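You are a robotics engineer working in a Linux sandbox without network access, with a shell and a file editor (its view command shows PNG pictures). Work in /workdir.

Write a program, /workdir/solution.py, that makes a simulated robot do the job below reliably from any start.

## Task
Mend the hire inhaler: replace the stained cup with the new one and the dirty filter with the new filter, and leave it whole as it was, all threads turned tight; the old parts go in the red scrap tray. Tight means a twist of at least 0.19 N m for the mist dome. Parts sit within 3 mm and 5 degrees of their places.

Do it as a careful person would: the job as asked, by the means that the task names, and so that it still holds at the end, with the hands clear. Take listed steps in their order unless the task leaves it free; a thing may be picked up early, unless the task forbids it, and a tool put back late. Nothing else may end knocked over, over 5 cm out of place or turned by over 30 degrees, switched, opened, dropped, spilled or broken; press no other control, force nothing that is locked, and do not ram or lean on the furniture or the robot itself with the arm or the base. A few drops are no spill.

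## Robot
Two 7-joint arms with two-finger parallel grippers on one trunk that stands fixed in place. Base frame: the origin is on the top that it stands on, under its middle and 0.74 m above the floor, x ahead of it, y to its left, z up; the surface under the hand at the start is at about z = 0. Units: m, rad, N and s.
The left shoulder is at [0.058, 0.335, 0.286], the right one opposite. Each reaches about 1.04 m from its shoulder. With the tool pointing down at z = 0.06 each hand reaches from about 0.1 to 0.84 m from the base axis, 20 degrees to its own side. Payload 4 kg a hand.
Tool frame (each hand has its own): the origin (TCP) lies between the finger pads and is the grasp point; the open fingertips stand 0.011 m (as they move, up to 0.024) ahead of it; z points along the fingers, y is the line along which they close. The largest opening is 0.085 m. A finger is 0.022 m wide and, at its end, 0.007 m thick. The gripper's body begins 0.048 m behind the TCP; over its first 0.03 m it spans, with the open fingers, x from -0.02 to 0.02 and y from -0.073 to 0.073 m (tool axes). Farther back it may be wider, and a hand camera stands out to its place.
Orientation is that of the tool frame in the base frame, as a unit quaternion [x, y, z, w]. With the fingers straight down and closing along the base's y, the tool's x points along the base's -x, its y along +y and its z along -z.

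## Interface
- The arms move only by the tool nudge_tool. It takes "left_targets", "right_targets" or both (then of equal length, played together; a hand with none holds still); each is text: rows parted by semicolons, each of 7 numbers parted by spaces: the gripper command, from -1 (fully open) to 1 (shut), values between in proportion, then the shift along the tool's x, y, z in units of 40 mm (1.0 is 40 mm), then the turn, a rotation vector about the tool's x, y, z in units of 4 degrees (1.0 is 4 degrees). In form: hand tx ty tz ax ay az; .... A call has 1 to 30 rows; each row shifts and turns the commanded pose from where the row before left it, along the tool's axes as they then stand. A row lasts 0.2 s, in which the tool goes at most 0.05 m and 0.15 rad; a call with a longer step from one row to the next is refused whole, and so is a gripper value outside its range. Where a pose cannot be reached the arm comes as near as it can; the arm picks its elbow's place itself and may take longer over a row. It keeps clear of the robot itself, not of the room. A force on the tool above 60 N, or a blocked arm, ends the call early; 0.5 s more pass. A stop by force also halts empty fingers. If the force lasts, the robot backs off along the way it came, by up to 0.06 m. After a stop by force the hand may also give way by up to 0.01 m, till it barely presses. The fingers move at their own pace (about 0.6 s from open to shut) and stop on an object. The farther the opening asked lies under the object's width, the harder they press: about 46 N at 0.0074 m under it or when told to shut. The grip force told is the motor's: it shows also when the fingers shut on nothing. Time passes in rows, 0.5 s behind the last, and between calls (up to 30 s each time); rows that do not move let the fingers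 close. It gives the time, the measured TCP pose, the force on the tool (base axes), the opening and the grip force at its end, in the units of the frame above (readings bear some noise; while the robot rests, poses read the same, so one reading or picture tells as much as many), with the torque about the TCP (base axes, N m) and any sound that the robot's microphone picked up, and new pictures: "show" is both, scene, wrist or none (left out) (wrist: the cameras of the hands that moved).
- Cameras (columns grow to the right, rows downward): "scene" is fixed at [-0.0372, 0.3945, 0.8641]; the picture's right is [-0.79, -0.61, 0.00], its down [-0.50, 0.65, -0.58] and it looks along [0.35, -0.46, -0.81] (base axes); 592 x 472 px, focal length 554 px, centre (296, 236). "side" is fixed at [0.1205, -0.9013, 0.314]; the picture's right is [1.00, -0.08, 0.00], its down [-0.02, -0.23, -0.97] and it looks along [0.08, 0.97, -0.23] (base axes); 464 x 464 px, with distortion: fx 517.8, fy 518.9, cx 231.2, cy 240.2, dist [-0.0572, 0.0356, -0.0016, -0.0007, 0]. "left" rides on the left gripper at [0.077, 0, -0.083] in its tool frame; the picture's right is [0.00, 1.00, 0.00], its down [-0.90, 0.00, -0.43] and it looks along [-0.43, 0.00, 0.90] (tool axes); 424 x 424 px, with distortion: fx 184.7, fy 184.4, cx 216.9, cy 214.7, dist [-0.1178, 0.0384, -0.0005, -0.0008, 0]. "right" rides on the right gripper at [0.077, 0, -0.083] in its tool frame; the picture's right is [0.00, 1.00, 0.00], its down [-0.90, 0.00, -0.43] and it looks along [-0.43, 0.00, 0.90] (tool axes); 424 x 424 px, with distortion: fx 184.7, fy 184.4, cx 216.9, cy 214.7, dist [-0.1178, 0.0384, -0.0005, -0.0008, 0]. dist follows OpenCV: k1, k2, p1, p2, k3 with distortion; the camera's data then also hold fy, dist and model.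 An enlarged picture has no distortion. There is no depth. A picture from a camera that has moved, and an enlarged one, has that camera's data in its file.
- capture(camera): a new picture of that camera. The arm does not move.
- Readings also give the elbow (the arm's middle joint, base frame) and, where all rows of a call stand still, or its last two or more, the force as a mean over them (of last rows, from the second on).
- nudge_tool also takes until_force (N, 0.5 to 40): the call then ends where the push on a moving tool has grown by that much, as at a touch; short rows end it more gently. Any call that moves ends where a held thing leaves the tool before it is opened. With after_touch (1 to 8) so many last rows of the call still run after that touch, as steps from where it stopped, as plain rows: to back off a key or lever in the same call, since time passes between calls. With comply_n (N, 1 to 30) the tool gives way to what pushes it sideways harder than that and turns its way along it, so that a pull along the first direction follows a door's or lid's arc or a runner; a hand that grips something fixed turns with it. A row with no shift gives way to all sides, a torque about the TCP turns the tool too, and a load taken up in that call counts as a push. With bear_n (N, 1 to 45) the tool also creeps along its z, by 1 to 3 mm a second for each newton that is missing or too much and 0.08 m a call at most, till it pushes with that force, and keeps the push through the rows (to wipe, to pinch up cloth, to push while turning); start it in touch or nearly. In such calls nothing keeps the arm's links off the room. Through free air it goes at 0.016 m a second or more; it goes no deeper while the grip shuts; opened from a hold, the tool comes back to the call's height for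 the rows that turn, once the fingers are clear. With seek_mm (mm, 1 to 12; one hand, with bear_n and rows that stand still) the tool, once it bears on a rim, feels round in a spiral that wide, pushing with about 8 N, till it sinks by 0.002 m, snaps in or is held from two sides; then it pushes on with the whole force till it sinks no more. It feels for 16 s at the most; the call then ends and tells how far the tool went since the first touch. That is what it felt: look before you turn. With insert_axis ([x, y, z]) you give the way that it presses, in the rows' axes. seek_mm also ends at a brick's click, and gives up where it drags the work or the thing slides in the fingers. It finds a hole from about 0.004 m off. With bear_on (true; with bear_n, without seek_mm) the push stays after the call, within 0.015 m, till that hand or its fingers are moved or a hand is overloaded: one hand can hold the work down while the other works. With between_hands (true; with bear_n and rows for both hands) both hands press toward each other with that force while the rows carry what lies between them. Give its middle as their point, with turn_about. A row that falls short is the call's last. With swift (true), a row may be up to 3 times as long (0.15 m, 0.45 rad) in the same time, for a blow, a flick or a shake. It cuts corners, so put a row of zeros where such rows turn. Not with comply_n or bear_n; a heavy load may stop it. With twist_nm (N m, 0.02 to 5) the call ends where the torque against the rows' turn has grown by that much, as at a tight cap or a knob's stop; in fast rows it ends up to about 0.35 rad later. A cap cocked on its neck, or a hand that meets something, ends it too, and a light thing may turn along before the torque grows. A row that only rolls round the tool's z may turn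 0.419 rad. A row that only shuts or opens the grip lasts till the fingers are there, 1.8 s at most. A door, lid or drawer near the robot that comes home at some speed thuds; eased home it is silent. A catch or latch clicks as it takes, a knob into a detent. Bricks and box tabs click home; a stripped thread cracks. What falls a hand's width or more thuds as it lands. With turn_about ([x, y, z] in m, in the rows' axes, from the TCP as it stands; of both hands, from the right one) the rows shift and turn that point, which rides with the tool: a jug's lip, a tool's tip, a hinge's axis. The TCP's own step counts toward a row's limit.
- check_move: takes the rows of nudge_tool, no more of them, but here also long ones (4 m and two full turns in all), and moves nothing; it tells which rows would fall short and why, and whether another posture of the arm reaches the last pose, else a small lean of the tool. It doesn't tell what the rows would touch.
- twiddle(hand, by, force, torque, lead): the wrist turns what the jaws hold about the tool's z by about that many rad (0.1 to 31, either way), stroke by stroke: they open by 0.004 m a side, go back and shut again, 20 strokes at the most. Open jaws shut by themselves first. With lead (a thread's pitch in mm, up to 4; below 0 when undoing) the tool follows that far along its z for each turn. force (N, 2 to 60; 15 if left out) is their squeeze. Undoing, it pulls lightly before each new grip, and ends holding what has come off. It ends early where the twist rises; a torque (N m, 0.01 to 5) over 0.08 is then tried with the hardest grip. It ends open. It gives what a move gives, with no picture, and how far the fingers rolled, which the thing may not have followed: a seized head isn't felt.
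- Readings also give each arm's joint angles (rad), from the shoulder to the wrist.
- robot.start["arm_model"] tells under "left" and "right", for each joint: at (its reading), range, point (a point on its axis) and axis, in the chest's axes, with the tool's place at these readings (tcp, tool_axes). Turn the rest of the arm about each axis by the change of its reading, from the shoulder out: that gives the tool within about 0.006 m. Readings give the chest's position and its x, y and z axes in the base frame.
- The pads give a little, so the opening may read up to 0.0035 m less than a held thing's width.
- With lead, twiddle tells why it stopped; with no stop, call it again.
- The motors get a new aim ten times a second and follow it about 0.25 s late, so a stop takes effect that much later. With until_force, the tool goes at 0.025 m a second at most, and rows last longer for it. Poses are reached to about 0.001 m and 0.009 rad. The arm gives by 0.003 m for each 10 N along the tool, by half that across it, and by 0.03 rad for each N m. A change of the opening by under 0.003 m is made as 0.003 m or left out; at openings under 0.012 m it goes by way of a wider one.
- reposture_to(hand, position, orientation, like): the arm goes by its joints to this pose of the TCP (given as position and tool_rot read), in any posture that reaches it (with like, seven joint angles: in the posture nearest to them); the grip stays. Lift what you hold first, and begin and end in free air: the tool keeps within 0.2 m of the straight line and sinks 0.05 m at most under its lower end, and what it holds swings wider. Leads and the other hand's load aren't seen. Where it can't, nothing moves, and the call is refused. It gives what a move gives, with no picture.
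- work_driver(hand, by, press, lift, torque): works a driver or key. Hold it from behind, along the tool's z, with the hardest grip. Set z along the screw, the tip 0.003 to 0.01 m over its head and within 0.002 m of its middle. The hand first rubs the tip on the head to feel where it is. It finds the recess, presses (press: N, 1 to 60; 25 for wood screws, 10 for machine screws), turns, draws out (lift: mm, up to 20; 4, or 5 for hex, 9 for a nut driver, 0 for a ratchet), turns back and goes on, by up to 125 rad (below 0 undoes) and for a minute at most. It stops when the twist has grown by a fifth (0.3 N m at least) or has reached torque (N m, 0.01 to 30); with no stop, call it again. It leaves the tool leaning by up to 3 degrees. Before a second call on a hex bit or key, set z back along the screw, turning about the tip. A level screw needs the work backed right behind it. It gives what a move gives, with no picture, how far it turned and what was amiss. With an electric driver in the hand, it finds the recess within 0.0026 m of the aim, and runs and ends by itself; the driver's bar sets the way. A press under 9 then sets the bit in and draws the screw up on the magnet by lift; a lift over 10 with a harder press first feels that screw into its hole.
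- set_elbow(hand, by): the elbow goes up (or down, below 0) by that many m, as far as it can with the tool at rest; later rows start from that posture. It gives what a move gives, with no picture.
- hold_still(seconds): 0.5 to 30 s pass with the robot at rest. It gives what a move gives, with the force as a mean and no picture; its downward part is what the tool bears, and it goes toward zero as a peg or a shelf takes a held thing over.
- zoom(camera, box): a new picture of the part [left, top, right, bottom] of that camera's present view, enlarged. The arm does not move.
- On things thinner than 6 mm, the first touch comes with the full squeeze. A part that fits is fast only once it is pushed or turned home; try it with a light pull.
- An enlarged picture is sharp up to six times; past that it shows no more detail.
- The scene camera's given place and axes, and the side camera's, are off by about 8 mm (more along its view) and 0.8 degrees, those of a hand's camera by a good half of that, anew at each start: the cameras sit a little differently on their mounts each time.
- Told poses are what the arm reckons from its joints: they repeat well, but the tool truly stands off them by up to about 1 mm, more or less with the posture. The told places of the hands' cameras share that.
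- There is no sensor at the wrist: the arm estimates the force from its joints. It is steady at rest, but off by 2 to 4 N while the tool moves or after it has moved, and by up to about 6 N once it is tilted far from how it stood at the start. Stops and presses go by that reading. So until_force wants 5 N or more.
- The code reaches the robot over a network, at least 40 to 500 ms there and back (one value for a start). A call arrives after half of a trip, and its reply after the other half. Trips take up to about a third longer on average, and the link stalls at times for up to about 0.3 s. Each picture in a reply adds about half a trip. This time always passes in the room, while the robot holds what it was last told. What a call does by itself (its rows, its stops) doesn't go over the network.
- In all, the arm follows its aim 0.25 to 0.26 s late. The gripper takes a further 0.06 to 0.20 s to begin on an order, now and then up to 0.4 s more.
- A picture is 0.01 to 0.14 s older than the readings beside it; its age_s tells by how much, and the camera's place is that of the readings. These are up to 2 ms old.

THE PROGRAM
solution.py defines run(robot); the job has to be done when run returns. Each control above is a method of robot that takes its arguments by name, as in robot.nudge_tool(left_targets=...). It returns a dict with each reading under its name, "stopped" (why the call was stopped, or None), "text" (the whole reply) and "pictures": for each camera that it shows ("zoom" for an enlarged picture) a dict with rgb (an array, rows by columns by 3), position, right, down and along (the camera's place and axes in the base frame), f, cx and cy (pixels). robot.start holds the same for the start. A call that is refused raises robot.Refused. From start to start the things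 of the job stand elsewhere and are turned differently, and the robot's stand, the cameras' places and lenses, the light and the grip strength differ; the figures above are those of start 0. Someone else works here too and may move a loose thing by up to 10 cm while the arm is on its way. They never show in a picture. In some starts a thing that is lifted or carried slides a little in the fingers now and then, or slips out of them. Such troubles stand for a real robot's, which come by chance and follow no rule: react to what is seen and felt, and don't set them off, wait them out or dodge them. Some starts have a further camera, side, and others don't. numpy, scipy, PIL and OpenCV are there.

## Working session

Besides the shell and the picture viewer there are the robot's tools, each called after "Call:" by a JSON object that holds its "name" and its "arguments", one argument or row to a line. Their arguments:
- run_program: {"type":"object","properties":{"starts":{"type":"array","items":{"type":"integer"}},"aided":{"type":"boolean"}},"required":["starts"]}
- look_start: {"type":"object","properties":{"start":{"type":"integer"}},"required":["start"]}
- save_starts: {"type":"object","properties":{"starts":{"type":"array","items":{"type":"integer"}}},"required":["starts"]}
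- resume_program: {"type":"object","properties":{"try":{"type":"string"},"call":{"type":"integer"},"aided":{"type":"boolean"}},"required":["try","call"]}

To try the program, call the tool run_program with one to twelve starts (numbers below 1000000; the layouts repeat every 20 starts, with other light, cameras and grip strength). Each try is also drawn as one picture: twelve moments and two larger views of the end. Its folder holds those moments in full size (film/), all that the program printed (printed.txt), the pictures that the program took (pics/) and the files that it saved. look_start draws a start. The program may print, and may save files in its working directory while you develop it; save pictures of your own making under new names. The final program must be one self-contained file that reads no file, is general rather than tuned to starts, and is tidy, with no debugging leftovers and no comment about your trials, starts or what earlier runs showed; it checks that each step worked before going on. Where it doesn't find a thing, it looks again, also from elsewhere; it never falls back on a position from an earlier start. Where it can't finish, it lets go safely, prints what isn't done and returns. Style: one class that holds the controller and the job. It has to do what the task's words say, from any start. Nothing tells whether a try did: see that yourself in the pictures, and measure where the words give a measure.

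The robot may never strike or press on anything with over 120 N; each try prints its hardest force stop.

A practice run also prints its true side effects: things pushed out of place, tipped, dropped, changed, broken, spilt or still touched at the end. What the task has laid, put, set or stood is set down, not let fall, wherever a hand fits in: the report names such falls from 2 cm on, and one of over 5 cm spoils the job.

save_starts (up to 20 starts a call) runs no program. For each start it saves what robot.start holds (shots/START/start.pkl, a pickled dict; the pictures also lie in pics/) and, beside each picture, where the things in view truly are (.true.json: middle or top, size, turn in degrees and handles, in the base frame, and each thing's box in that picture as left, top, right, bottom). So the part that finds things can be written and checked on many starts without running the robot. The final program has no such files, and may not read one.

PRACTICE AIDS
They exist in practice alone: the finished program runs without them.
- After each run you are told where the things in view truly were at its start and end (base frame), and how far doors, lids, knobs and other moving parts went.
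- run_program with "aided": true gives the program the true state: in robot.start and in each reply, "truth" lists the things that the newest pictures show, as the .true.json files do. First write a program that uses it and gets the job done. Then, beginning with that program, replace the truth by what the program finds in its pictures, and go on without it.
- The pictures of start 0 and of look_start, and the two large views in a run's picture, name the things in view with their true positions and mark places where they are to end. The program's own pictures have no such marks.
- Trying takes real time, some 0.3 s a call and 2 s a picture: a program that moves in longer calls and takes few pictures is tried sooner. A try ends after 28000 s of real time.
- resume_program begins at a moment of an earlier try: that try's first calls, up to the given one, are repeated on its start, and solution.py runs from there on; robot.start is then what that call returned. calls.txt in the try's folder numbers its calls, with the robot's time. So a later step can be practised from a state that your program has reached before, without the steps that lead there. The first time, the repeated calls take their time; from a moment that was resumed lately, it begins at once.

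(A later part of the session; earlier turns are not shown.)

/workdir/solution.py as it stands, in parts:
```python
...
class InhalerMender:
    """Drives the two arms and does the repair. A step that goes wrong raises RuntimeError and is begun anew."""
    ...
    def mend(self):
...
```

```bash
cd /workdir; cat > src/g_run.py <<'EOF'


def run(robot):
    InhalerMender(robot).mend()
EOF
cat > dev/final.sh <<'EOF'
#!/bin/bash
cd /workdir; cat src/*.py > solution.py; python3 dev/lint.py; python3 -c "import ast;ast.parse(open('solution.py').read())"; wc solution.py
EOF
chmod +x dev/final.sh; dev/final.sh; for s in 101 108 105; do echo == $s; grep -E '^## ' runs/026_start$s/log.txt | cut -c1-220 | head -40; done
```

```text
unused run
 1582  9615 82967 solution.py
== 101
## DROPS ['filter cap', 'new filter', 'stained cup', 'dirty filter']
## DROP stained cup [ 0.2574 -0.0658  0.1689]
## Trouble: the stained cup slipped out of the fingers.
## FOUND stained cup (array([ 0.253, -0.101,  0.019]), array([0., 0., 1.])) true ([0.254, -0.101, 0.019], 0)
## DROP filter cap [ 0.2837 -0.0995  0.15  ]
## Trouble: the filter cap slipped out of the fingers.
## FOUND filter cap (array([ 0.302, -0.068,  0.017]), array([-0.67, -0.74, -0.02])) true ([0.303, -0.068, 0.017], 90)
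## The mist dome took a twist of 0.72 N m.
## DROP dirty filter [ 0.3249 -0.0015  0.1618]
## Trouble: the dirty filter slipped out of the fingers.
## FOUND dirty filter (array([0.331, 0.007, 0.066]), array([0., 0., 1.])) true ([0.332, 0.007, 0.066], 0)
## DROP new filter [0.3481 0.2053 0.1081]
## Trouble: the new filter slipped out of the fingers.
## FOUND new filter (array([0.327, 0.204, 0.009]), array([-0.98, -0.18,  0.03])) true ([0.327, 0.204, 0.009], 90)
## Trouble: the left hand finds no clear way.
## Trouble: the filter cap can't be stood upright.
## Trouble: the filter cap can't be stood upright.
## Trouble: the filter cap can't be stood upright.
## Trouble: the filter cap can't be stood upright.
## Trouble: the filter cap can't be stood upright.
## Trouble: the filter cap can't be stood upright.
## Trouble: the filter cap can't be stood upright.
## Not done: pressing the filter cap on; a last look at the dirty filter; a last look at the stained cup.
## REAL 5934 CPU 841
== 108
## DROPS ['new filter', 'new cup', 'dirty filter', 'filter cap']
## DROP filter cap [0.317  0.0075 0.1517]
## Trouble: the filter cap slipped out of the fingers.
## FOUND filter cap (array([0.177, 0.012, 0.016]), array([-0., -0., -1.])) true ([0.176, 0.012, 0.016], 180)
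## DROP new cup [0.2664 0.3688 0.1468]
## Trouble: the new cup slipped out of the fingers.
## FOUND new cup (array([0.258, 0.263, 0.019]), array([-0., -0., -1.])) true ([0.258, 0.263, 0.019], 180)
## The mist dome took a twist of 0.92 N m.
## DROP dirty filter [ 0.3483 -0.0494  0.1645]
## Trouble: the dirty filter slipped out of the fingers.
## FOUND dirty filter (array([ 0.346, -0.05 ,  0.014]), array([0., 0., 1.])) true ([0.346, -0.05, 0.014], 0)
## DROP new filter [0.2226 0.164  0.1518]
## Trouble: the new filter slipped out of the fingers.
## FOUND new filter (array([0.248, 0.144, 0.009]), array([ 0.85, -0.52,  0.03])) true ([0.248, 0.144, 0.009], 90)
## Trouble: the filter cap can't be stood upright.
## Trouble: the filter cap can't be stood upright.
## Trouble: the filter cap can't be stood upright.
## Trouble: the filter cap can't be stood upright.
## Trouble: the filter cap can't be stood upright.
## Trouble: the filter cap can't be stood upright.
## Trouble: the filter cap can't be stood upright.
## Trouble: the filter cap can't be stood upright.
## Not done: pressing the filter cap on; a last look at the dirty filter; a last look at the stained cup.
## REAL 6660 CPU 888
== 105
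## DROPS ['new filter', 'stained cup', 'filter cap', 'mist dome']
## DROP mist dome [0.2245 0.0809 0.1723]
## Trouble: the mist dome slipped out of the fingers.
## FOUND mist dome (array([0.221, 0.081, 0.028]), array([0., 0., 1.])) true ([0.222, 0.08, 0.028], 0)
## DROP stained cup [ 0.2925 -0.0033  0.1629]
## Trouble: the stained cup slipped out of the fingers.
## FOUND stained cup (array([0.304, 0.022, 0.069]), array([0., 0., 1.])) true ([0.305, 0.021, 0.071], 0)
## DROP filter cap [ 0.283  -0.0768  0.1499]
## Trouble: the filter cap slipped out of the fingers.
## FOUND filter cap (array([ 0.503, -0.083,  0.017]), array([-0.94, -0.33, -0.01])) true ([0.503, -0.084, 0.017], 90)
## The mist dome took a twist of 0.79 N m.
## DROP new filter [0.2071 0.1439 0.1494]
## Trouble: the new filter slipped out of the fingers.
## FOUND new filter (array([0.174, 0.173, 0.009]), array([-0.77,  0.63,  0.  ])) true ([0.175, 0.172, 0.009], 90)
## Trouble: the filter cap doesn't go into its seat.
## Trouble: the filter cap doesn't go into its seat.
## Trouble: the filter cap doesn't go into its seat.
## Trouble: the filter cap doesn't go into its seat.
## Trouble: the filter cap doesn't go into its seat.
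## Trouble: the filter cap doesn't go into its seat.
## Trouble: the filter cap doesn't go into its seat.
## Trouble: the filter cap doesn't go into its seat.
## Not done: pressing the filter cap on; a last look at the dirty filter; a last look at the stained cup.
## REAL 2427 CPU 166
```

Call:
{"name": "run_program", "arguments": {
  "starts": [120,121,122,123,124,125,126,127,128,129,130,131]
}}

```text
start 120: the program ran to its end; ended at 624 s after 385 calls; force stops 0; side effects: none; picture: runs/027_start120/film.png
truly, at the start (base frame, m): new cup middle [0.133, 0.054, 0.019], turned 51.0 degrees; new filter middle [0.28, 0.274, 0.014], turned -17.0 degrees; mist dome middle [0.312, 0.062, 0.09], turned -80.0 degrees; mouthpiece middle [0.312, 0.062, 0.126], turned -80.0 degrees; filter cap middle [0.331, -0.041, 0.071], turned -80.0 degrees; stained cup middle [0.312, 0.062, 0.071], turned -80.0 degrees; red scrap tray top [0.246, -0.308, 0.004], turned -49.0 degrees; leaflet middle [0.513, 0.137, 0.133], turned -88.0 degrees; hire inhaler middle [0.315, 0.017, 0.037], turned -80.0 degrees; sea salt spray box middle [0.524, 0.475, 0.075], turned -84.0 degrees; scrap tray middle [0.246, -0.308, 0.014], turned -49.0 degrees; wash bottle middle [0.66, -0.38, 0.105], turned -105.0 degrees
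truly, at the end (base frame, m): new cup middle [0.313, 0.063, 0.071], turned 42.0 degrees; new filter middle [0.331, -0.041, 0.066], turned -37.0 degrees; mist dome middle [0.312, 0.062, 0.09], turned -168.0 degrees; mouthpiece middle [0.312, 0.062, 0.126], turned -168.0 degrees; filter cap middle [0.331, -0.041, 0.071], turned 21.0 degrees; stained cup middle [0.234, -0.292, 0.023], turned -120.0 degrees; dirty filter middle [0.263, -0.328, 0.018], turned -80.0 degrees; red scrap tray top [0.246, -0.309, 0.004], turned -49.0 degrees; sea salt spray box middle [0.503, 0.558, 0.075], turned -77.0 degrees; sea salt spray box middle [0.524, 0.475, 0.075], turned -84.0 degrees; wash bottle middle [0.66, -0.38, 0.105], turned -105.0 degrees; leaflet middle [0.349, 0.857, 0.133], turned -170.0 degrees; scrap tray middle [0.246, -0.309, 0.014], turned -49.0 degrees; box of nitrile gloves middle [0.707, -0.701, 0.033], turned -76.0 degrees
The mist dome took a twist of 0.74 N m.
The inhaler is mended.

start 121: the program ran to its end; ended at 657 s after 374 calls; force stops 0; side effects: none; picture: runs/027_start121/film.png
truly, at the start (base frame, m): new cup middle [0.159, 0.318, 0.019], turned 54.0 degrees; new filter middle [0.35, 0.206, 0.014], turned -47.0 degrees; mist dome middle [0.331, 0.111, 0.09], turned -90.0 degrees; mouthpiece middle [0.331, 0.111, 0.126], turned -90.0 degrees; filter cap middle [0.331, 0.006, 0.071], turned -90.0 degrees; stained cup middle [0.331, 0.111, 0.071], turned -90.0 degrees; red scrap tray top [0.225, -0.201, 0.004], turned -58.0 degrees; sea salt spray box middle [0.611, 0.482, 0.075], turned -94.0 degrees; sea salt spray box middle [0.604, 0.567, 0.075], turned -87.0 degrees; hire inhaler middle [0.326, 0.066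, 0.037], turned -90.0 degrees; leaflet middle [0.561, 0.208, 0.133], turned -92.0 degrees; scrap tray middle [0.225, -0.201, 0.014], turned -58.0 degrees
truly, at the end (base frame, m): new cup middle [0.331, 0.112, 0.071], turned 158.0 degrees; new filter middle [0.331, 0.006, 0.066], turned 173.0 degrees; mist dome middle [0.331, 0.111, 0.09], turned -176.0 degrees; mouthpiece middle [0.331, 0.111, 0.126], turned -176.0 degrees; filter cap middle [0.331, 0.006, 0.071], turned 4.0 degrees; stained cup middle [0.213, -0.188, 0.023], turned -150.0 degrees; dirty filter middle [0.239, -0.231, 0.018], turned -100.0 degrees; red scrap tray top [0.225, -0.201, 0.004], turned -58.0 degrees; sea salt spray box middle [0.604, 0.567, 0.075], turned -87.0 degrees; sea salt spray box middle [0.611, 0.482, 0.075], turned -94.0 degrees; wash bottle middle [0.597, -0.384, 0.105], turned -115.0 degrees; box of nitrile gloves middle [0.588, -0.708, 0.033], turned -86.0 degrees; leaflet middle [0.503, 0.888, 0.133], turned -180.0 degrees; leaflet middle [0.561, 0.208, 0.133], turned -92.0 degrees
The mist dome took a twist of 0.88 N m.
The inhaler is mended.

start 122: the program ran to its end; ended at 581 s after 380 calls; force stops 0; side effects: none; picture: runs/027_start122/film.png
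truly, at the start (base frame, m): new cup middle [0.281, 0.27, 0.019], turned 178.0 degrees; new filter middle [0.257, 0.325, 0.014], turned 113.0 degrees; mist dome middle [0.281, 0.108, 0.09], turned -78.0 degrees; mouthpiece middle [0.281, 0.108, 0.126], turned -78.0 degrees; filter cap middle [0.302, 0.005, 0.071], turned -78.0 degrees; stained cup middle [0.281, 0.108, 0.071], turned -78.0 degrees; red scrap tray top [0.196, -0.203, 0.004], turned -46.0 degrees; sea salt spray box middle [0.483, 0.527, 0.075], turned -82.0 degrees; leaflet middle [0.507, 0.169, 0.133], turned -78.0 degrees; sea salt spray box middle [0.46, 0.609, 0.075], turned -75.0 degrees; hire inhaler middle [0.285, 0.063, 0.037], turned -78.0 degrees
truly, at the end (base frame, m): new cup middle [0.281, 0.109, 0.071], turned 167.0 degrees; new filter middle [0.302, 0.006, 0.066], turned 63.0 degrees; mist dome middle [0.281, 0.108, 0.09], turned -158.0 degrees; mouthpiece middle [0.281, 0.108, 0.126], turned -158.0 degrees; filter cap middle [0.302, 0.005, 0.071], turned 52.0 degrees; stained cup middle [0.184, -0.19, 0.023], turned -108.0 degrees; dirty filter middle [0.219, -0.223, 0.018], turned -78.0 degrees; red scrap tray top [0.196, -0.204, 0.004], turned -46.0 degrees; sea salt spray box middle [0.483, 0.527, 0.075], turned -82.0 degrees; sea salt spray box middle [0.46, 0.609, 0.075], turned -75.0 degrees; wash bottle middle [0.639, -0.325, 0.105], turned -103.0 degrees; box of nitrile gloves middle [0.694, -0.645, 0.033], turned -74.0 degrees
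The mist dome took a twist of 0.59 N m.
The inhaler is mended.

start 123: the program ran to its end; ended at 593 s after 408 calls; force stops 0; side effects: none; picture: runs/027_start123/film.png
truly, at the start (base frame, m): new cup middle [0.304, -0.007, 0.019], turned 163.0 degrees; new filter middle [0.079, 0.227, 0.014], turned 98.0 degrees; mist dome middle [0.207, 0.076, 0.09], turned -91.0 degrees; mouthpiece middle [0.207, 0.076, 0.126], turned -91.0 degrees; filter cap middle [0.206, -0.029, 0.071], turned -91.0 degrees; stained cup middle [0.207, 0.076, 0.071], turned -91.0 degrees; red scrap tray top [0.209, -0.269, 0.004], turned -108.0 degrees; wash bottle middle [0.463, -0.424, 0.105], turned -116.0 degrees; sea salt spray box middle [0.495, 0.441, 0.075], turned -95.0 degrees; leaflet middle [0.445, 0.069, 0.133], turned -92.0 degrees; sea salt spray box middle [0.49, 0.526, 0.075], turned -88.0 degrees; scrap tray middle [0.209, -0.269, 0.014], turned -108.0 degrees
truly, at the end (base frame, m): new cup middle [0.208, 0.076, 0.071], turned 55.0 degrees; new filter middle [0.206, -0.029, 0.066], turned -162.0 degrees; mist dome middle [0.208, 0.076, 0.09], turned -172.0 degrees; mouthpiece middle [0.208, 0.076, 0.126], turned -172.0 degrees; filter cap middle [0.206, -0.029, 0.071], turned 45.0 degrees; stained cup middle [0.219, -0.247, 0.023], turned -11.0 degrees; dirty filter middle [0.202, -0.291, 0.018], turned 39.0 degrees; red scrap tray top [0.209, -0.27, 0.004], turned -108.0 degrees; sea salt spray box middle [0.49, 0.526, 0.075], turned -88.0 degrees; wash bottle middle [0.463, -0.424, 0.105], turned -116.0 degrees; sea salt spray box middle [0.495, 0.441, 0.075], turned -95.0 degrees; box of nitrile gloves middle [0.448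, -0.748, 0.033], turned -87.0 degrees; leaflet middle [0.396, 0.849, 0.133], turned 179.0 degrees
The mist dome took a twist of 0.30 N m.
Trouble: the mist dome isn't tight.
The mist dome took a twist of 0.98 N m.
The inhaler is mended.

start 124: the program ran to its end; ended at 525 s after 374 calls; force stops 0; side effects: none; picture: runs/027_start124/film.png
truly, at the start (base frame, m): new cup middle [0.409, 0.071, 0.019], turned -156.0 degrees; new filter middle [0.156, 0.012, 0.014], turned 79.0 degrees; mist dome middle [0.304, 0.099, 0.09], turned -81.0 degrees; mouthpiece middle [0.304, 0.099, 0.126], turned -81.0 degrees; filter cap middle [0.32, -0.004, 0.071], turned -81.0 degrees; stained cup middle [0.304, 0.099, 0.071], turned -81.0 degrees; red scrap tray top [0.333, -0.277, 0.004], turned -114.0 degrees; leaflet middle [0.533, 0.15, 0.133], turned -81.0 degrees; sea salt spray box middle [0.525, 0.508, 0.075], turned -85.0 degrees; scrap tray middle [0.333, -0.277, 0.014], turned -114.0 degrees; hire inhaler middle [0.306, 0.054, 0.037], turned -81.0 degrees; wash bottle middle [0.641, -0.35, 0.105], turned -106.0 degrees; sea salt spray box middle [0.506, 0.591, 0.075], turned -78.0 degrees
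truly, at the end (base frame, m): new cup middle [0.305, 0.099, 0.071], turned -106.0 degrees; new filter middle [0.32, -0.005, 0.066], turned 69.0 degrees; mist dome middle [0.304, 0.099, 0.09], turned -163.0 degrees; mouthpiece middle [0.304, 0.099, 0.126], turned -163.0 degrees; filter cap middle [0.32, -0.005, 0.071], turned 29.0 degrees; stained cup middle [0.343, -0.252, 0.023], turned 168.0 degrees; dirty filter middle [0.325, -0.299, 0.018], turned -141.0 degrees; red scrap tray top [0.334, -0.277, 0.004], turned -114.0 degrees; wash bottle middle [0.641, -0.35, 0.105], turned -106.0 degrees; box of nitrile gloves middle [0.682, -0.672, 0.033], turned -77.0 degrees; scrap tray middle [0.334, -0.277, 0.014], turned -114.0 degrees; leaflet middle [0.358, 0.893, 0.133], turned -171.0 degrees
The mist dome took a twist of 0.59 N m.
The inhaler is mended.

start 125: the program ran to its end; ended at 620 s after 382 calls; force stops 0; side effects: none; picture: runs/027_start125/film.png
truly, at the start (base frame, m): new cup middle [0.257, 0.345, 0.019], turned -111.0 degrees; new filter middle [0.125, 0.191, 0.014], turned 92.0 degrees; mist dome middle [0.334, 0.131, 0.09], turned -85.0 degrees; mouthpiece middle [0.334, 0.131, 0.126], turned -85.0 degrees; filter cap middle [0.344, 0.027, 0.071], turned -85.0 degrees; stained cup middle [0.334, 0.131, 0.071], turned -85.0 degrees; red scrap tray top [0.198, -0.209, 0.004], turned -99.0 degrees; leaflet middle [0.538, 0.223, 0.133], turned -85.0 degrees; sea salt spray box middle [0.581, 0.525, 0.075], turned -89.0 degrees; hire inhaler middle [0.333, 0.086, 0.037], turned -85.0 degrees; sea salt spray box middle [0.567, 0.609, 0.075], turned -82.0 degrees
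truly, at the end (base frame, m): new cup middle [0.334, 0.131, 0.071], turned -122.0 degrees; new filter middle [0.344, 0.027, 0.066], turned 92.0 degrees; mist dome middle [0.334, 0.132, 0.09], turned 146.0 degrees; mouthpiece middle [0.334, 0.132, 0.126], turned 146.0 degrees; filter cap middle [0.343, 0.027, 0.071], turned 55.0 degrees; stained cup middle [0.206, -0.182, 0.023], turned -105.0 degrees; dirty filter middle [0.195, -0.232, 0.018], turned -125.0 degrees; red scrap tray top [0.198, -0.21, 0.004], turned -99.0 degrees; sea salt spray box middle [0.567, 0.609, 0.075], turned -82.0 degrees; sea salt spray box middle [0.581, 0.525, 0.075], turned -89.0 degrees; wash bottle middle [0.642, -0.338, 0.105], turned -110.0 degrees; box of nitrile gloves middle [0.662, -0.662, 0.033], turned -81.0 degrees; leaflet middle [0.538, 0.223, 0.133], turned -85.0 degrees; pouring frame middle [0.428, -0.844, 0.005], turned -87.0 degrees
The mist dome took a twist of 0.84 N m.
The inhaler is mended.

start 126: the program ran to its end; ended at 699 s after 377 calls; force stops 0; side effects: none; picture: runs/027_start126/film.png
truly, at the start (base frame, m): new cup middle [0.236, 0.03, 0.019], turned -2.0 degrees; new filter middle [0.44, 0.249, 0.014], turned -70.0 degrees; mist dome middle [0.38, -0.033, 0.09], turned -92.0 degrees; mouthpiece middle [0.38, -0.033, 0.126], turned -92.0 degrees; filter cap middle [0.377, -0.138, 0.071], turned -92.0 degrees; stained cup middle [0.38, -0.033, 0.071], turned -92.0 degrees; red scrap tray top [0.253, -0.3, 0.004], turned -89.0 degrees; leaflet middle [0.583, -0.069, 0.133], turned -99.0 degrees; hire inhaler middle [0.373, -0.078, 0.037], turned -92.0 degrees; sea salt spray box middle [0.672, 0.328, 0.075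], turned -96.0 degrees; scrap tray middle [0.253, -0.3, 0.014], turned -89.0 degrees; sea salt spray box middle [0.668, 0.414, 0.075], turned -89.0 degrees
truly, at the end (base frame, m): new cup middle [0.379, -0.033, 0.071], turned -22.0 degrees; new filter middle [0.377, -0.137, 0.066], turned -119.0 degrees; mist dome middle [0.379, -0.033, 0.09], turned -172.0 degrees; mouthpiece middle [0.379, -0.033, 0.126], turned -172.0 degrees; filter cap middle [0.377, -0.138, 0.071], turned 35.0 degrees; stained cup middle [0.249, -0.275, 0.023], turned -93.0 degrees; dirty filter middle [0.25, -0.328, 0.018], turned -122.0 degrees; red scrap tray top [0.253, -0.301, 0.004], turned -89.0 degrees; wash bottle middle [0.629, -0.537, 0.105], turned -117.0 degrees; leaflet middle [0.578, 0.738, 0.133], turned 178.0 degrees; sea salt spray box middle [0.668, 0.414, 0.075], turned -89.0 degrees; box of nitrile gloves middle [0.145, 0.639, 0.033], turned 172.0 degrees; sea salt spray box middle [0.672, 0.328, 0.075], turned -96.0 degrees; scrap tray middle [0.253, -0.301, 0.014], turned -89.0 degrees
The mist dome took a twist of 1.01 N m.
The inhaler is mended.

start 127: the program ran to its end; ended at 575 s after 373 calls; force stops 0; side effects: none; picture: runs/027_start127/film.png
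truly, at the start (base frame, m): new cup middle [0.322, 0.211, 0.019], turned 177.0 degrees; new filter middle [0.219, 0.026, 0.014], turned -50.0 degrees; mist dome middle [0.314, 0.074, 0.09], turned -75.0 degrees; mouthpiece middle [0.314, 0.074, 0.126], turned -75.0 degrees; filter cap middle [0.341, -0.028, 0.071], turned -75.0 degrees; stained cup middle [0.314, 0.074, 0.071], turned -75.0 degrees; red scrap tray top [0.37, -0.248, 0.004], turned -98.0 degrees; leaflet middle [0.55, 0.07, 0.133], turned -71.0 degrees; hire inhaler middle [0.32, 0.029, 0.037], turned -75.0 degrees; scrap tray middle [0.37, -0.248, 0.014], turned -98.0 degrees; sea salt spray box middle [0.49, 0.503, 0.075], turned -79.0 degrees
truly, at the end (base frame, m): new cup middle [0.314, 0.074, 0.071], turned 171.0 degrees; new filter middle [0.34, -0.028, 0.066], turned 168.0 degrees; mist dome middle [0.314, 0.074, 0.09], turned 165.0 degrees; mouthpiece middle [0.314, 0.074, 0.126], turned 165.0 degrees; filter cap middle [0.341, -0.028, 0.071], turned 59.0 degrees; stained cup middle [0.364, -0.27, 0.023], turned 165.0 degrees; dirty filter middle [0.371, -0.22, 0.018], turned -45.0 degrees; red scrap tray top [0.37, -0.248, 0.004], turned -98.0 degrees; sea salt spray box middle [0.463, 0.584, 0.075], turned -72.0 degrees; sea salt spray box middle [0.49, 0.503, 0.075], turned -79.0 degrees; wash bottle middle [0.697, -0.338, 0.105], turned -100.0 degrees; leaflet middle [0.283, 0.869, 0.133], turned -165.0 degrees
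The mist dome took a twist of 0.98 N m.
The inhaler is mended.

start 128: the program ran to its end; ended at 633 s after 376 calls; force stops 0; side effects: none; picture: runs/027_start128/film.png
truly, at the start (base frame, m): new cup middle [0.263, 0.368, 0.019], turned -115.0 degrees; new filter middle [0.16, 0.307, 0.014], turned -168.0 degrees; mist dome middle [0.341, 0.117, 0.09], turned -91.0 degrees; mouthpiece middle [0.341, 0.117, 0.126], turned -91.0 degrees; filter cap middle [0.339, 0.012, 0.071], turned -91.0 degrees; stained cup middle [0.341, 0.117, 0.071], turned -91.0 degrees; red scrap tray top [0.358, -0.24, 0.004], turned -104.0 degrees; hire inhaler middle [0.336, 0.072, 0.037], turned -91.0 degrees; leaflet middle [0.549, 0.167, 0.133], turned -93.0 degrees; scrap tray middle [0.358, -0.24, 0.014], turned -104.0 degrees; sea salt spray box middle [0.63, 0.481, 0.075], turned -95.0 degrees; sea salt spray box middle [0.626, 0.566, 0.075], turned -88.0 degrees
truly, at the end (base frame, m): new cup middle [0.341, 0.118, 0.071], turned -165.0 degrees; new filter middle [0.34, 0.013, 0.066], turned -68.0 degrees; mist dome middle [0.341, 0.117, 0.09], turned -178.0 degrees; mouthpiece middle [0.341, 0.117, 0.126], turned -178.0 degrees; filter cap middle [0.339, 0.012, 0.071], turned 19.0 degrees; stained cup middle [0.365, -0.218, 0.023], turned -111.0 degrees; dirty filter middle [0.354, -0.267, 0.018], turned -60.0 degrees; red scrap tray top [0.359, -0.239, 0.004], turned -104.0 degrees; sea salt spray box middle [0.626, 0.566, 0.075], turned -88.0 degrees; sea salt spray box middle [0.63, 0.481, 0.075], turned -95.0 degrees; wash bottle middle [0.596, -0.384, 0.105], turned -116.0 degrees; box of nitrile gloves middle [0.579, -0.708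, 0.033], turned -87.0 degrees; leaflet middle [0.533, 0.889, 0.133], turned 179.0 degrees
The mist dome took a twist of 0.68 N m.
The inhaler is mended.

start 129: the program ran to its end; ended at 565 s after 400 calls; force stops 0; side effects: none; picture: runs/027_start129/film.png
truly, at the start (base frame, m): new cup middle [0.367, 0.222, 0.019], turned -113.0 degrees; new filter middle [0.453, 0.241, 0.014], turned -42.0 degrees; mist dome middle [0.39, 0.112, 0.09], turned -91.0 degrees; mouthpiece middle [0.39, 0.112, 0.126], turned -91.0 degrees; filter cap middle [0.389, 0.007, 0.071], turned -91.0 degrees; stained cup middle [0.39, 0.112, 0.071], turned -91.0 degrees; red scrap tray top [0.395, -0.18, 0.004], turned -77.0 degrees; hire inhaler middle [0.385, 0.067, 0.037], turned -91.0 degrees; scrap tray middle [0.395, -0.18, 0.014], turned -77.0 degrees; leaflet middle [0.624, 0.124, 0.133], turned -91.0 degrees; sea salt spray box middle [0.675, 0.479, 0.075], turned -95.0 degrees; sea salt spray box middle [0.67, 0.564, 0.075], turned -88.0 degrees
truly, at the end (base frame, m): new cup middle [0.391, 0.111, 0.071], turned -82.0 degrees; new filter middle [0.389, 0.007, 0.066], turned -72.0 degrees; mist dome middle [0.39, 0.111, 0.09], turned -172.0 degrees; mouthpiece middle [0.39, 0.111, 0.126], turned -172.0 degrees; filter cap middle [0.389, 0.006, 0.071], turned 19.0 degrees; stained cup middle [0.385, -0.156, 0.023], turned -90.0 degrees; dirty filter middle [0.399, -0.203, 0.018], turned -31.0 degrees; red scrap tray top [0.395, -0.18, 0.004], turned -77.0 degrees; sea salt spray box middle [0.67, 0.564, 0.075], turned -88.0 degrees; sea salt spray box middle [0.675, 0.479, 0.075], turned -95.0 degrees; wash bottle middle [0.65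, -0.387, 0.105], turned -116.0 degrees; box of nitrile gloves middle [0.637, -0.711, 0.033], turned -87.0 degrees
The mist dome took a twist of 0.30 N m.
Trouble: the mist dome isn't tight.
The mist dome took a twist of 0.81 N m.
The inhaler is mended.

start 130: the program ran to its end; ended at 591 s after 387 calls; force stops 0; side effects: none; picture: runs/027_start130/film.png
truly, at the start (base frame, m): new cup middle [0.063, 0.126, 0.019], turned -2.0 degrees; new filter middle [0.078, -0.037, 0.014], turned -16.0 degrees; mist dome middle [0.221, 0.015, 0.09], turned -45.0 degrees; mouthpiece middle [0.221, 0.015, 0.126], turned -45.0 degrees; filter cap middle [0.295, -0.059, 0.071], turned -45.0 degrees; stained cup middle [0.221, 0.015, 0.071], turned -45.0 degrees; red scrap tray top [0.335, -0.337, 0.004], turned -10.0 degrees; leaflet middle [0.36, 0.153, 0.133], turned -39.0 degrees; scrap tray middle [0.335, -0.337, 0.014], turned -10.0 degrees; hire inhaler middle [0.249, -0.02, 0.037], turned -45.0 degrees; wash bottle middle [0.758, -0.15, 0.105], turned -70.0 degrees
truly, at the end (base frame, m): new cup middle [0.222, 0.015, 0.071], turned -32.0 degrees; new filter middle [0.295, -0.06, 0.066], turned -17.0 degrees; mist dome middle [0.221, 0.015, 0.09], turned -132.0 degrees; mouthpiece middle [0.221, 0.015, 0.126], turned -132.0 degrees; filter cap middle [0.295, -0.059, 0.071], turned -6.0 degrees; stained cup middle [0.361, -0.339, 0.023], turned -145.0 degrees; dirty filter middle [0.311, -0.334, 0.018], turned -95.0 degrees; red scrap tray top [0.335, -0.337, 0.004], turned -10.0 degrees; sea salt spray box middle [0.16, 0.476, 0.075], turned -49.0 degrees; scrap tray middle [0.335, -0.337, 0.014], turned -10.0 degrees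; sea salt spray box middle [0.096, 0.532, 0.075], turned -42.0 degrees
The mist dome took a twist of 0.73 N m.
The inhaler is mended.

start 131: the program ran to its end; ended at 670 s after 443 calls; force stops 0; side effects: none; picture: runs/027_start131/film.png
truly, at the start (base frame, m): new cup middle [0.429, -0.056, 0.019], turned -120.0 degrees; new filter middle [0.278, 0.151, 0.014], turned -54.0 degrees; mist dome middle [0.379, 0.134, 0.09], turned -86.0 degrees; mouthpiece middle [0.379, 0.134, 0.126], turned -86.0 degrees; filter cap middle [0.386, 0.029, 0.071], turned -86.0 degrees; stained cup middle [0.379, 0.134, 0.071], turned -86.0 degrees; red scrap tray top [0.442, -0.236, 0.004], turned -87.0 degrees; scrap tray middle [0.442, -0.236, 0.014], turned -87.0 degrees; leaflet middle [0.615, 0.147, 0.133], turned -86.0 degrees; hire inhaler middle [0.377, 0.089, 0.037], turned -86.0 degrees; sea salt spray box middle [0.635, 0.521, 0.075], turned -90.0 degrees; wash bottle middle [0.675, -0.344, 0.105], turned -111.0 degrees; sea salt spray box middle [0.624, 0.606, 0.075], turned -83.0 degrees
truly, at the end (base frame, m): new cup middle [0.379, 0.134, 0.071], turned -140.0 degrees; new filter middle [0.386, 0.029, 0.066], turned -95.0 degrees; mist dome middle [0.379, 0.134, 0.09], turned -169.0 degrees; mouthpiece middle [0.379, 0.134, 0.126], turned -169.0 degrees; filter cap middle [0.386, 0.029, 0.071], turned 54.0 degrees; stained cup middle [0.441, -0.264, 0.023], turned 164.0 degrees; dirty filter middle [0.442, -0.215, 0.018], turned -47.0 degrees; red scrap tray top [0.442, -0.236, 0.004], turned -87.0 degrees; sea salt spray box middle [0.624, 0.606, 0.075], turned -83.0 degrees; sea salt spray box middle [0.635, 0.521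, 0.075], turned -90.0 degrees; wash bottle middle [0.675, -0.344, 0.105], turned -111.0 degrees; box of nitrile gloves middle [0.686, -0.668, 0.033], turned -82.0 degrees; pouring frame middle [0.447, -0.844, 0.005], turned -88.0 degrees
The mist dome took a twist of 0.14 N m.
Trouble: the mist dome isn't tight.
The mist dome took a twist of 0.90 N m.
Trouble: the new filter is not where it was.
The inhaler is mended.
```

```bash
cd /workdir; ls runs/027_start125; grep -E 'put_dome_on/(screw|roll|insert/lower)|put_dome_on t=|take_dome_off/(screw|comes_off)' runs/026_start106/log.txt | sed -E 's/q=\[[^]]*\]//; s/gf=[0-9.]*//' | cut -c1-260 | head -50
```

```text
calls.txt
film
film.png
pics
printed.txt
solution.py
100 take_dome_off/screw/roll t=174 l p=[ 0.3808 -0.033   0.1025] y=-172.2 l=0.3 F=[0.7, 2.6, 12.0] T=[0.16, 0.16, -0.06] o=0.0557   {'bear_n': 12} 
102 take_dome_off/screw/roll t=179 l p=[ 0.3803 -0.034   0.1054] y=103.6 l=0.4 F=[-1.5, 0.5, 4.9] T=[-0.17, -0.13, 0.04] o=0.0553    
103 take_dome_off/screw/regrip/set_jaws t=181 l p=[ 0.3803 -0.034   0.1053] y=103.8 l=0.4 F=[-0.7, 0.7, 0.2] T=[-0.19, -0.07, 0.1] o=0.0705    
104 take_dome_off/screw/regrip/rise t=182 l p=[ 0.3807 -0.0337  0.1125] y=103.6 l=-0.1 F=[-0.6, 0.4, 0.1] T=[0.0, -0.17, 0.26] o=0.0705    
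105 take_dome_off/screw/regrip/roll t=187 l p=[ 0.3803 -0.034   0.1117] y=159.4 l=0.0 F=[0.4, 0.8, 0.0] T=[-0.29, 0.07, 0.24] o=0.0705    
106 take_dome_off/screw/regrip t=188 l p=[ 0.3796 -0.0327  0.1121] y=160.1 l=-0.1 F=[0.5, 0.2, -0.6] T=[-0.12, 0.09, 0.25] o=0.0705    
107 take_dome_off/screw/regrip t=189 l p=[ 0.3799 -0.0328  0.1099] y=160.1 l=-0.1 F=[0.3, 0.9, -0.5] T=[-0.33, 0.15, 0.32] o=0.0705    
108 take_dome_off/screw/regrip/lower t=190 l p=[ 0.3798 -0.0331  0.1051] y=160.1 l=-0.2 F=[0.7, 1.2, 1.0] T=[-0.35, 0.19, 0.3] o=0.0705   {'until_force': 7} 
109 take_dome_off/screw/regrip/set_jaws t=191 l p=[ 0.3802 -0.0332  0.1058] y=159.7 l=-0.1 F=[0.3, 0.4, 0.6] T=[-0.23, 0.01, 0.37] o=0.056    
110 take_dome_off/screw/roll t=196 l p=[ 0.3802 -0.0332  0.1079] y=98.6 l=0.1 F=[1.1, 0.4, 1.0] T=[-0.29, 0.23, 0.03] o=0.056    
111 take_dome_off/comes_off t=198 l p=[ 0.3803 -0.033   0.1094] y=98.4 l=0.1 F=[0.2, 1.5, 0.0] T=[-0.43, 0.08, 0.07] o=0.056    
112 take_dome_off/comes_off t=199 l p=[ 0.3803 -0.0328  0.1113] y=98.4 l=0.1 F=[1.2, 0.7, -0.5] T=[-0.31, 0.21, -0.03] o=0.056    
378 put_dome_on/insert/lower t=622 r p=[ 0.3796 -0.0329  0.1054] y=39.6 l=0.1 F=[1.5, 0.1, 2.3] T=[-0.17, -0.06, 0.03] o=0.0568   {'until_force': 9} ["stopped in row 9 (right hand): the force on the tool changed by as much as was asked; the commanded pose now 
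379 put_dome_on/insert/lower/gives_way t=624 r p=[ 0.3796 -0.0329  0.1054] y=39.6 l=0.1 F=[-0.2, -1.7, 10.9] T=[-0.19, 0.02, 0.03] o=0.0568    
380 put_dome_on/insert/lower/ease t=625 r p=[ 0.3796 -0.0329  0.1054] y=39.6 l=0.1 F=[1.3, 0.2, 2.1] T=[-0.15, -0.06, 0.03] o=0.0568    
381 put_dome_on t=626 r p=[ 0.3796 -0.0329  0.1054] y=39.6 l=0.1 F=[0.4, -0.6, 6.5] T=[-0.18, -0.02, 0.02] o=0.0568   {'bear_n': 8} 
382 put_dome_on/screw/roll t=631 r p=[ 0.3795 -0.0331  0.1044] y=-108.6 l=-0.0 F=[-1.6, -1.5, 9.1] T=[-0.06, -0.09, 0.16] o=0.0568   {'bear_n': 10, 'twist_nm': 0.7} 
383 put_dome_on/screw/regrip/relax t=632 r p=[ 0.3795 -0.0331  0.1044] y=-108.6 l=0.1 F=[0.3, -0.2, 3.0] T=[-0.02, -0.11, 0.17] o=0.0568    
384 put_dome_on/screw/regrip/set_jaws t=633 r p=[ 0.3795 -0.0331  0.1043] y=-109.1 l=0.1 F=[0.4, -0.4, 2.7] T=[0.0, -0.06, 0.05] o=0.0709    
385 put_dome_on/screw/regrip/rise t=634 r p=[ 0.3795 -0.0331  0.1129] y=-109.1 l=0.1 F=[0.8, 1.2, -0.7] T=[-0.32, -0.12, -0.04] o=0.0709    
386 put_dome_on/screw/regrip/roll t=639 r p=[ 0.3795 -0.0334  0.1131] y=-164.7 l=-0.1 F=[-0.7, 1.0, 1.7] T=[-0.31, -0.25, 0.11] o=0.0709    
387 put_dome_on/screw/regrip t=640 r p=[ 0.3791 -0.0332  0.1127] y=-165.5 l=-0.1 F=[-0.6, -0.2, 1.4] T=[0.04, -0.2, -0.07] o=0.0709    
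388 put_dome_on/screw/regrip t=641 r p=[ 0.3792 -0.0333  0.1094] y=-165.5 l=-0.1 F=[0.0, -0.4, 3.2] T=[-0.05, -0.18, 0.02] o=0.0709    
389 put_dome_on/screw/regrip/lower t=642 r p=[ 0.3792 -0.0332  0.1066] y=-165.5 l=-0.1 F=[-0.4, 0.5, 2.4] T=[-0.04, -0.24, 0.16] o=0.0709   {'until_force': 7} 
390 put_dome_on/screw/regrip/set_jaws t=644 r p=[ 0.3791 -0.0331  0.1067] y=-165.4 l=-0.1 F=[0.2, -0.3, 1.8] T=[-0.05, -0.26, -0.01] o=0.0568    
391 put_dome_on/screw/roll t=652 r p=[ 0.3794 -0.0332  0.1041] y=-108.8 l=-0.1 F=[-0.1, -1.1, 8.0] T=[-0.14, 0.09, 0.08] o=0.0568   {'bear_n': 10, 'twist_nm': 0.7} 
392 put_dome_on/screw/regrip/relax t=653 r p=[ 0.3794 -0.0332  0.1041] y=-108.8 l=-0.1 F=[0.9, -0.5, 4.5] T=[-0.11, 0.06, 0.04] o=0.0568    
393 put_dome_on/screw/regrip/set_jaws t=655 r p=[ 0.3793 -0.0332  0.1026] y=-108.8 l=-0.1 F=[1.4, 0.2, 1.5] T=[0.02, 0.07, 0.0] o=0.0705    
394 put_dome_on/screw/regrip/rise t=656 r p=[ 0.3788 -0.0324  0.1123] y=-108.8 l=0.0 F=[0.5, -0.8, -1.2] T=[0.14, -0.13, -0.07] o=0.0709    
395 put_dome_on/screw/regrip/roll t=661 r p=[ 0.3793 -0.0334  0.1123] y=-165.1 l=0.3 F=[0.6, 0.1, 3.0] T=[0.1, -0.16, -0.07] o=0.0709    
396 put_dome_on/screw/regrip t=662 r p=[ 0.3792 -0.0332  0.1123] y=-165.4 l=0.2 F=[0.5, 0.2, 3.0] T=[0.04, -0.16, -0.04] o=0.0709    
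397 put_dome_on/screw/regrip t=662 r p=[ 0.3795 -0.0332  0.1094] y=-165.4 l=0.2 F=[1.2, -0.1, 1.2] T=[-0.03, -0.02, 0.12] o=0.0705    
398 put_dome_on/screw/regrip/lower t=664 r p=[ 0.3787 -0.0329  0.1052] y=-165.3 l=0.1 F=[0.2, 0.1, 1.6] T=[0.03, -0.17, -0.04] o=0.0705   {'until_force': 7} 
399 put_dome_on/screw/regrip/set_jaws t=665 r p=[ 0.379  -0.0332  0.1061] y=-165.4 l=0.2 F=[0.9, 0.1, 2.3] T=[-0.09, 0.1, -0.02] o=0.0564    
400 put_dome_on/screw/roll t=667 r p=[ 0.379  -0.033   0.1058] y=164.1 l=0.2 F=[0.8, -2.6, 10.3] T=[0.24, 0.02, 0.02] o=0.0564   {'bear_n': 10, 'twist_nm': 0.7} 
401 put_dome_on/screw/roll t=674 r p=[ 0.3794 -0.0327  0.1052] y=105.6 l=0.2 F=[0.3, 1.0, 2.2] T=[-0.17, -0.14, -0.04] o=0.0564   {'bear_n': 12, 'twist_nm': 0.6} ['stopped in row 27 (right hand): the torque grew by the amount asked; the commanded pose is now t
402 put_dome_on/roll t=675 r p=[ 0.3794 -0.0327  0.1052] y=105.5 l=0.2 F=[-0.3, -1.4, 10.9] T=[-0.16, -0.01, 0.41] o=0.0564   {'bear_n': 12} 
403 put_dome_on/roll t=676 r p=[ 0.3794 -0.0326  0.1052] y=105.4 l=0.2 F=[0.7, -2.0, 10.9] T=[-0.04, 0.09, 0.9] o=0.0564   {'bear_n': 12} 
```

```bash
cd /workdir; grep -n -i -E 'crack|heard' runs/027_start12[57]/calls.txt | head; head -c 1500 runs/027_start125/calls.txt; cat runs/02[3-6]_*/log.txt | grep -o -E "heard:[^']*" | sed -E 's/[0-9.]+/N/g' | sort | uniq -c
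```

```text
1 0.8 s nudge_tool
2 8.7 s reposture_to
3 9.8 s nudge_tool
4 10.8 s nudge_tool
5 18.8 s reposture_to
6 20.0 s nudge_tool
7 20.3 s check_move
8 22.4 s nudge_tool
9 22.7 s capture
10 23.0 s check_move
11 26.6 s nudge_tool
12 26.8 s capture
13 27.2 s check_move
14 30.2 s nudge_tool
15 30.4 s capture
16 30.8 s check_move
17 33.8 s nudge_tool
18 34.0 s capture
19 34.5 s check_move
20 41.3 s nudge_tool
21 41.6 s check_move
22 43.7 s nudge_tool
23 44.0 s capture
24 44.4 s check_move
25 48.1 s nudge_tool
26 48.3 s capture
27 48.7 s check_move
28 51.6 s nudge_tool
29 51.9 s capture
30 52.3 s check_move
31 55.4 s nudge_tool
32 55.7 s capture
33 64.5 s check_move
34 68.3 s nudge_tool
35 68.5 s zoom
36 69.0 s check_move
37 71.9 s nudge_tool
38 72.2 s zoom
39 72.5 s check_move
40 76.1 s nudge_tool
41 76.4 s zoom
42 76.8 s check_move
43 80.5 s nudge_tool
44 80.7 s zoom
45 81.1 s check_move
46 83.1 s nudge_tool
47 83.3 s zoom
48 83.8 s check_move
49 86.7 s nudge_tool
50 87.0 s zoom
51 87.4 s check_move
52 89.5 s nudge_tool
53 89.8 s zoom
54 90.2 s check_move
55 94.9 s nudge_tool
56 95.2 s zoom
57 95.6 s check_move
58 100.6 s nudge_tool
59 100.8 s zoom
60 104.0 s check_move
61 110.5 s nudge_tool
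62 110.8 s check_move
63 116.0 s nudge_tool
64 116.2 s zoom
65 116.6 s check_move
66 119.5 s nudge_tool
67 119.8 s zoom
68 120.2 s check_move
69 123.8 s nudge_tool
70 124.0 s zoom
71 124.4 s check_move
72 128.2 s nudge_tool
73 128.4 s zoom
74 128.8 s check_move
75 130.7 s nudge_tool
76 131.0 s zoom
7     22 heard: pop
      6 heard: snap
     48 heard: thud
```

```bash
cd /workdir; cp solution.py dev/solution_027.py; rm -rf dev/src_027; cp -r src dev/src_027; for s in 101 108; do echo == $s; grep -E 'put_cap_on.*stand_free.*(grasp/set_jaws|release/set_jaws|set_down/lower )|FIT.*filter cap' runs/026_start$s/log.txt | sed -E 's/q=\[[^]]*\]//; s/gf=[0-9.]*//; s/put_cap_on.take_for_seat.stand_free.//; s/T=\[[^]]*\]//' | cut -c1-170 | head -26; done
```

```text
== 101
   FIT examine/recognise filter cap m=1.84 moved [0.7, -0.7, -0.2] tilt 0 err ([0.2, -0.2, 0.5], 0)
   FIT grasp/recognise filter cap m=1.40 moved [0.3, -0.1, -0.1] tilt 0 err ([0.5, -0.4, 0.4], 0)
   FIT find/find filter cap m=1.49 moved [ 0.3127 -0.0569  0.0187] tilt 91 err ([0.3, -0.3, -1.4], 90)
   FIT examine/recognise filter cap m=1.77 moved [-0.7, -0.1, 0.2] tilt 91 err ([-0.1, 0.1, -0.4], 90)
   FIT grasp/recognise filter cap m=1.28 moved [0.6, 0.2, -0.3] tilt 91 err ([0.4, 0.3, -0.7], 90)
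594 grasp/set_jaws t=1050 l p=[ 0.2912 -0.0805  0.0313] y=-132.2 l=30.0 F=[-1.6, -1.3, 0.8]  o=0.0339    
   FIT examine/recognise filter cap m=1.80 moved [0.4, -2.7, -0.1] tilt 90 err ([-0.5, -0.8, 0.1], 90)
   FIT grasp/recognise filter cap m=1.09 moved [-0.4, 1.6, 0.4] tilt 90 err ([-0.7, -0.1, 0.7], 90)
677 grasp/set_jaws t=1212 l p=[ 0.3512 -0.1161  0.0282] y=10.3 l=45.0 F=[2.7, 0.7, -1.0]  o=0.0331    
740 park/set_down/lower t=1320 l p=[0.3599 0.2716 0.0279] y=90.0 l=44.9 F=[1.3, -0.2, 0.9]  o=0.0331   {'until_force': 6} ["stopped in row 10 (left hand): the force on th
743 park/set_down/release/set_jaws t=1324 l p=[0.3597 0.2713 0.0278] y=90.0 l=45.0 F=[1.1, -0.6, 0.2]  o=0.0473    
   FIT examine/recognise filter cap m=1.80 moved [1.4, 0.0, -0.4] tilt 90 err ([0.7, -0.2, -0.2], 90)
   FIT grasp/recognise filter cap m=1.03 moved [-1.1, -0.9, 1.1] tilt 90 err ([-0.6, -0.2, 0.6], 90)
754 grasp/set_jaws t=1349 l p=[0.3591 0.2718 0.0284] y=89.9 l=45.0 F=[0.7, 0.8, 0.9]  o=0.0328    
809 park/set_down/lower t=1457 l p=[0.3585 0.292  0.0282] y=100.0 l=45.1 F=[0.9, 2.0, 2.3]  o=0.0328   {'until_force': 6} ["stopped in row 10 (left hand): the force on th
812 park/set_down/release/set_jaws t=1460 l p=[0.3582 0.2917 0.0281] y=100.0 l=45.1 F=[0.8, 1.1, 1.2]  o=0.0467    
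   FIT examine/recognise filter cap m=1.81 moved [0.2, 1.9, -0.1] tilt 90 err ([0.6, -0.8, -0.2], 90)
   FIT grasp/recognise filter cap m=1.02 moved [-0.7, -0.6, 0.7] tilt 90 err ([-0.3, -0.5, 0.3], 90)
823 grasp/set_jaws t=1490 l p=[0.3606 0.2917 0.0297] y=100.0 l=44.8 F=[1.8, 0.9, 4.5]  o=0.0336    
872 park/set_down/lower t=1572 l p=[0.3598 0.3111 0.0292] y=90.1 l=44.8 F=[1.4, 0.5, 1.7]  o=0.0336   {'until_force': 6} ["stopped in row 10 (left hand): the force on the
875 park/set_down/release/set_jaws t=1575 l p=[0.3599 0.3111 0.0291] y=90.2 l=44.8 F=[1.2, 0.3, 1.2]  o=0.0476    
   FIT examine/recognise filter cap m=1.82 moved [1.1, -6.8, -0.3] tilt 90 err ([0.4, -0.7, -0.1], 90)
   FIT examine/recognise filter cap m=1.83 moved [-0.0, 0.4, 0.0] tilt 90 err ([0.3, -0.4, -0.1], 90)
   FIT grasp/recognise filter cap m=1.03 moved [-0.9, -0.9, 0.9] tilt 90 err ([-0.7, -0.3, 0.7], 90)
889 grasp/set_jaws t=1617 l p=[0.3541 0.3115 0.0285] y=89.3 l=45.0 F=[1.0, 0.2, -0.9]  o=0.0339    
943 park/set_down/lower t=1719 l p=[0.3597 0.3312 0.0284] y=89.9 l=45.0 F=[-0.3, 0.6, 1.4]  o=0.0336   {'until_force': 6} ["stopped in row 10 (left hand): the force on th
== 108
   FIT examine/recognise filter cap m=1.87 moved [0.7, 0.0, -0.2] tilt 0 err ([0.9, -0.1, 0.3], 0)
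   FIT grasp/recognise filter cap m=1.43 moved [1.0, 0.1, -0.3] tilt 0 err ([1.9, 0.0, 0.0], 0)
   FIT find/find filter cap m=1.65 moved [0.1766 0.0121 0.0325] tilt 180 err ([-0.9, 0.1, -0.7], 180)
   FIT examine/recognise filter cap m=1.63 moved [0.4, 0.5, -0.1] tilt 180 err ([1.0, 0.2, 0.2], 180)
   FIT grasp/recognise filter cap m=1.22 moved [-1.7, 0.7, 2.2] tilt 180 err ([-0.8, 0.9, 1.8], 180)
683 grasp/set_jaws t=1098 r p=[0.187  0.0044 0.0256] y=-29.9 l=52.3 F=[0.9, 1.1, 0.5]  o=0.0328    
749 park/set_down/lower t=1222 r p=[ 0.1903 -0.0684  0.0253] y=-40.0 l=52.5 F=[1.2, -0.8, -0.5]  o=0.0328   {'until_force': 6} ["stopped in row 10 (right hand): the force
752 park/set_down/release/set_jaws t=1225 r p=[ 0.1911 -0.0682  0.0255] y=-39.9 l=52.4 F=[0.3, -0.3, -1.0]  o=0.0467    
   FIT examine/recognise filter cap m=1.65 moved [0.7, -0.3, -0.2] tilt 180 err None
   FIT grasp/recognise filter cap m=1.27 moved [-1.0, 0.5, 1.0] tilt 180 err None
768 grasp/set_jaws t=1267 l p=[ 0.1892 -0.0663  0.0269] y=-39.9 l=44.9 F=[0.8, -1.5, 1.8]  o=0.0328    
838 park/set_down/lower t=1396 l p=[0.1838 0.0497 0.0268] y=-69.9 l=45.1 F=[0.1, -1.0, 1.8]  o=0.0328   {'until_force': 6} ["stopped in row 10 (left hand): the force on t
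841 park/set_down/release/set_jaws t=1399 l p=[0.1838 0.0496 0.0268] y=-69.9 l=45.1 F=[0.0, -1.1, 0.6]  o=0.0467    
   FIT examine/recognise filter cap m=1.70 moved [0.6, 0.1, -0.2] tilt 180 err ([-0.2, -0.2, 0.6], 180)
   FIT grasp/recognise filter cap m=1.28 moved [-1.8, 0.6, 1.8] tilt 180 err ([-1.7, 0.4, 2.4], 180)
852 grasp/set_jaws t=1424 l p=[0.1834 0.0495 0.0269] y=-69.9 l=45.1 F=[-0.4, -1.1, 1.1]  o=0.0328    
908 park/set_down/lower t=1500 l p=[0.1841 0.0288 0.027 ] y=-69.8 l=45.1 F=[-1.9, -3.0, 2.6]  o=0.0328   {'until_force': 6} ["stopped in row 10 (left hand): the force on 
911 park/set_down/release/set_jaws t=1503 l p=[0.1841 0.0288 0.027 ] y=-69.7 l=45.1 F=[-1.4, -2.4, 1.6]  o=0.0467    
   FIT examine/recognise filter cap m=1.69 moved [0.9, 0.4, -0.3] tilt 180 err None
   FIT grasp/recognise filter cap m=1.30 moved [-1.1, 0.8, 1.1] tilt 180 err None
922 grasp/set_jaws t=1528 l p=[0.1831 0.0284 0.027 ] y=-70.1 l=45.2 F=[-0.4, -1.1, 1.0]  o=0.0328    
985 park/set_down/lower t=1619 l p=[0.1843 0.0687 0.0269] y=-70.1 l=45.2 F=[-0.6, -2.4, 1.5]  o=0.0328   {'until_force': 6} ["stopped in row 10 (left hand): the force on 
988 park/set_down/release/set_jaws t=1622 l p=[0.1844 0.0688 0.0268] y=-70.1 l=45.2 F=[-0.6, -1.9, 0.8]  o=0.0467    
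   FIT examine/recognise filter cap m=1.70 moved [0.7, -0.1, -0.2] tilt 180 err ([0.1, 0.2, 0.5], 180)
   FIT grasp/recognise filter cap m=1.29 moved [-1.2, -0.1, 1.2] tilt 180 err ([-0.9, 0.1, 1.6], 180)
1000 grasp/set_jaws t=1648 l p=[0.1842 0.0688 0.027 ] y=-69.9 l=44.9 F=[-1.4, -2.8, 0.4]  o=0.0328    
```

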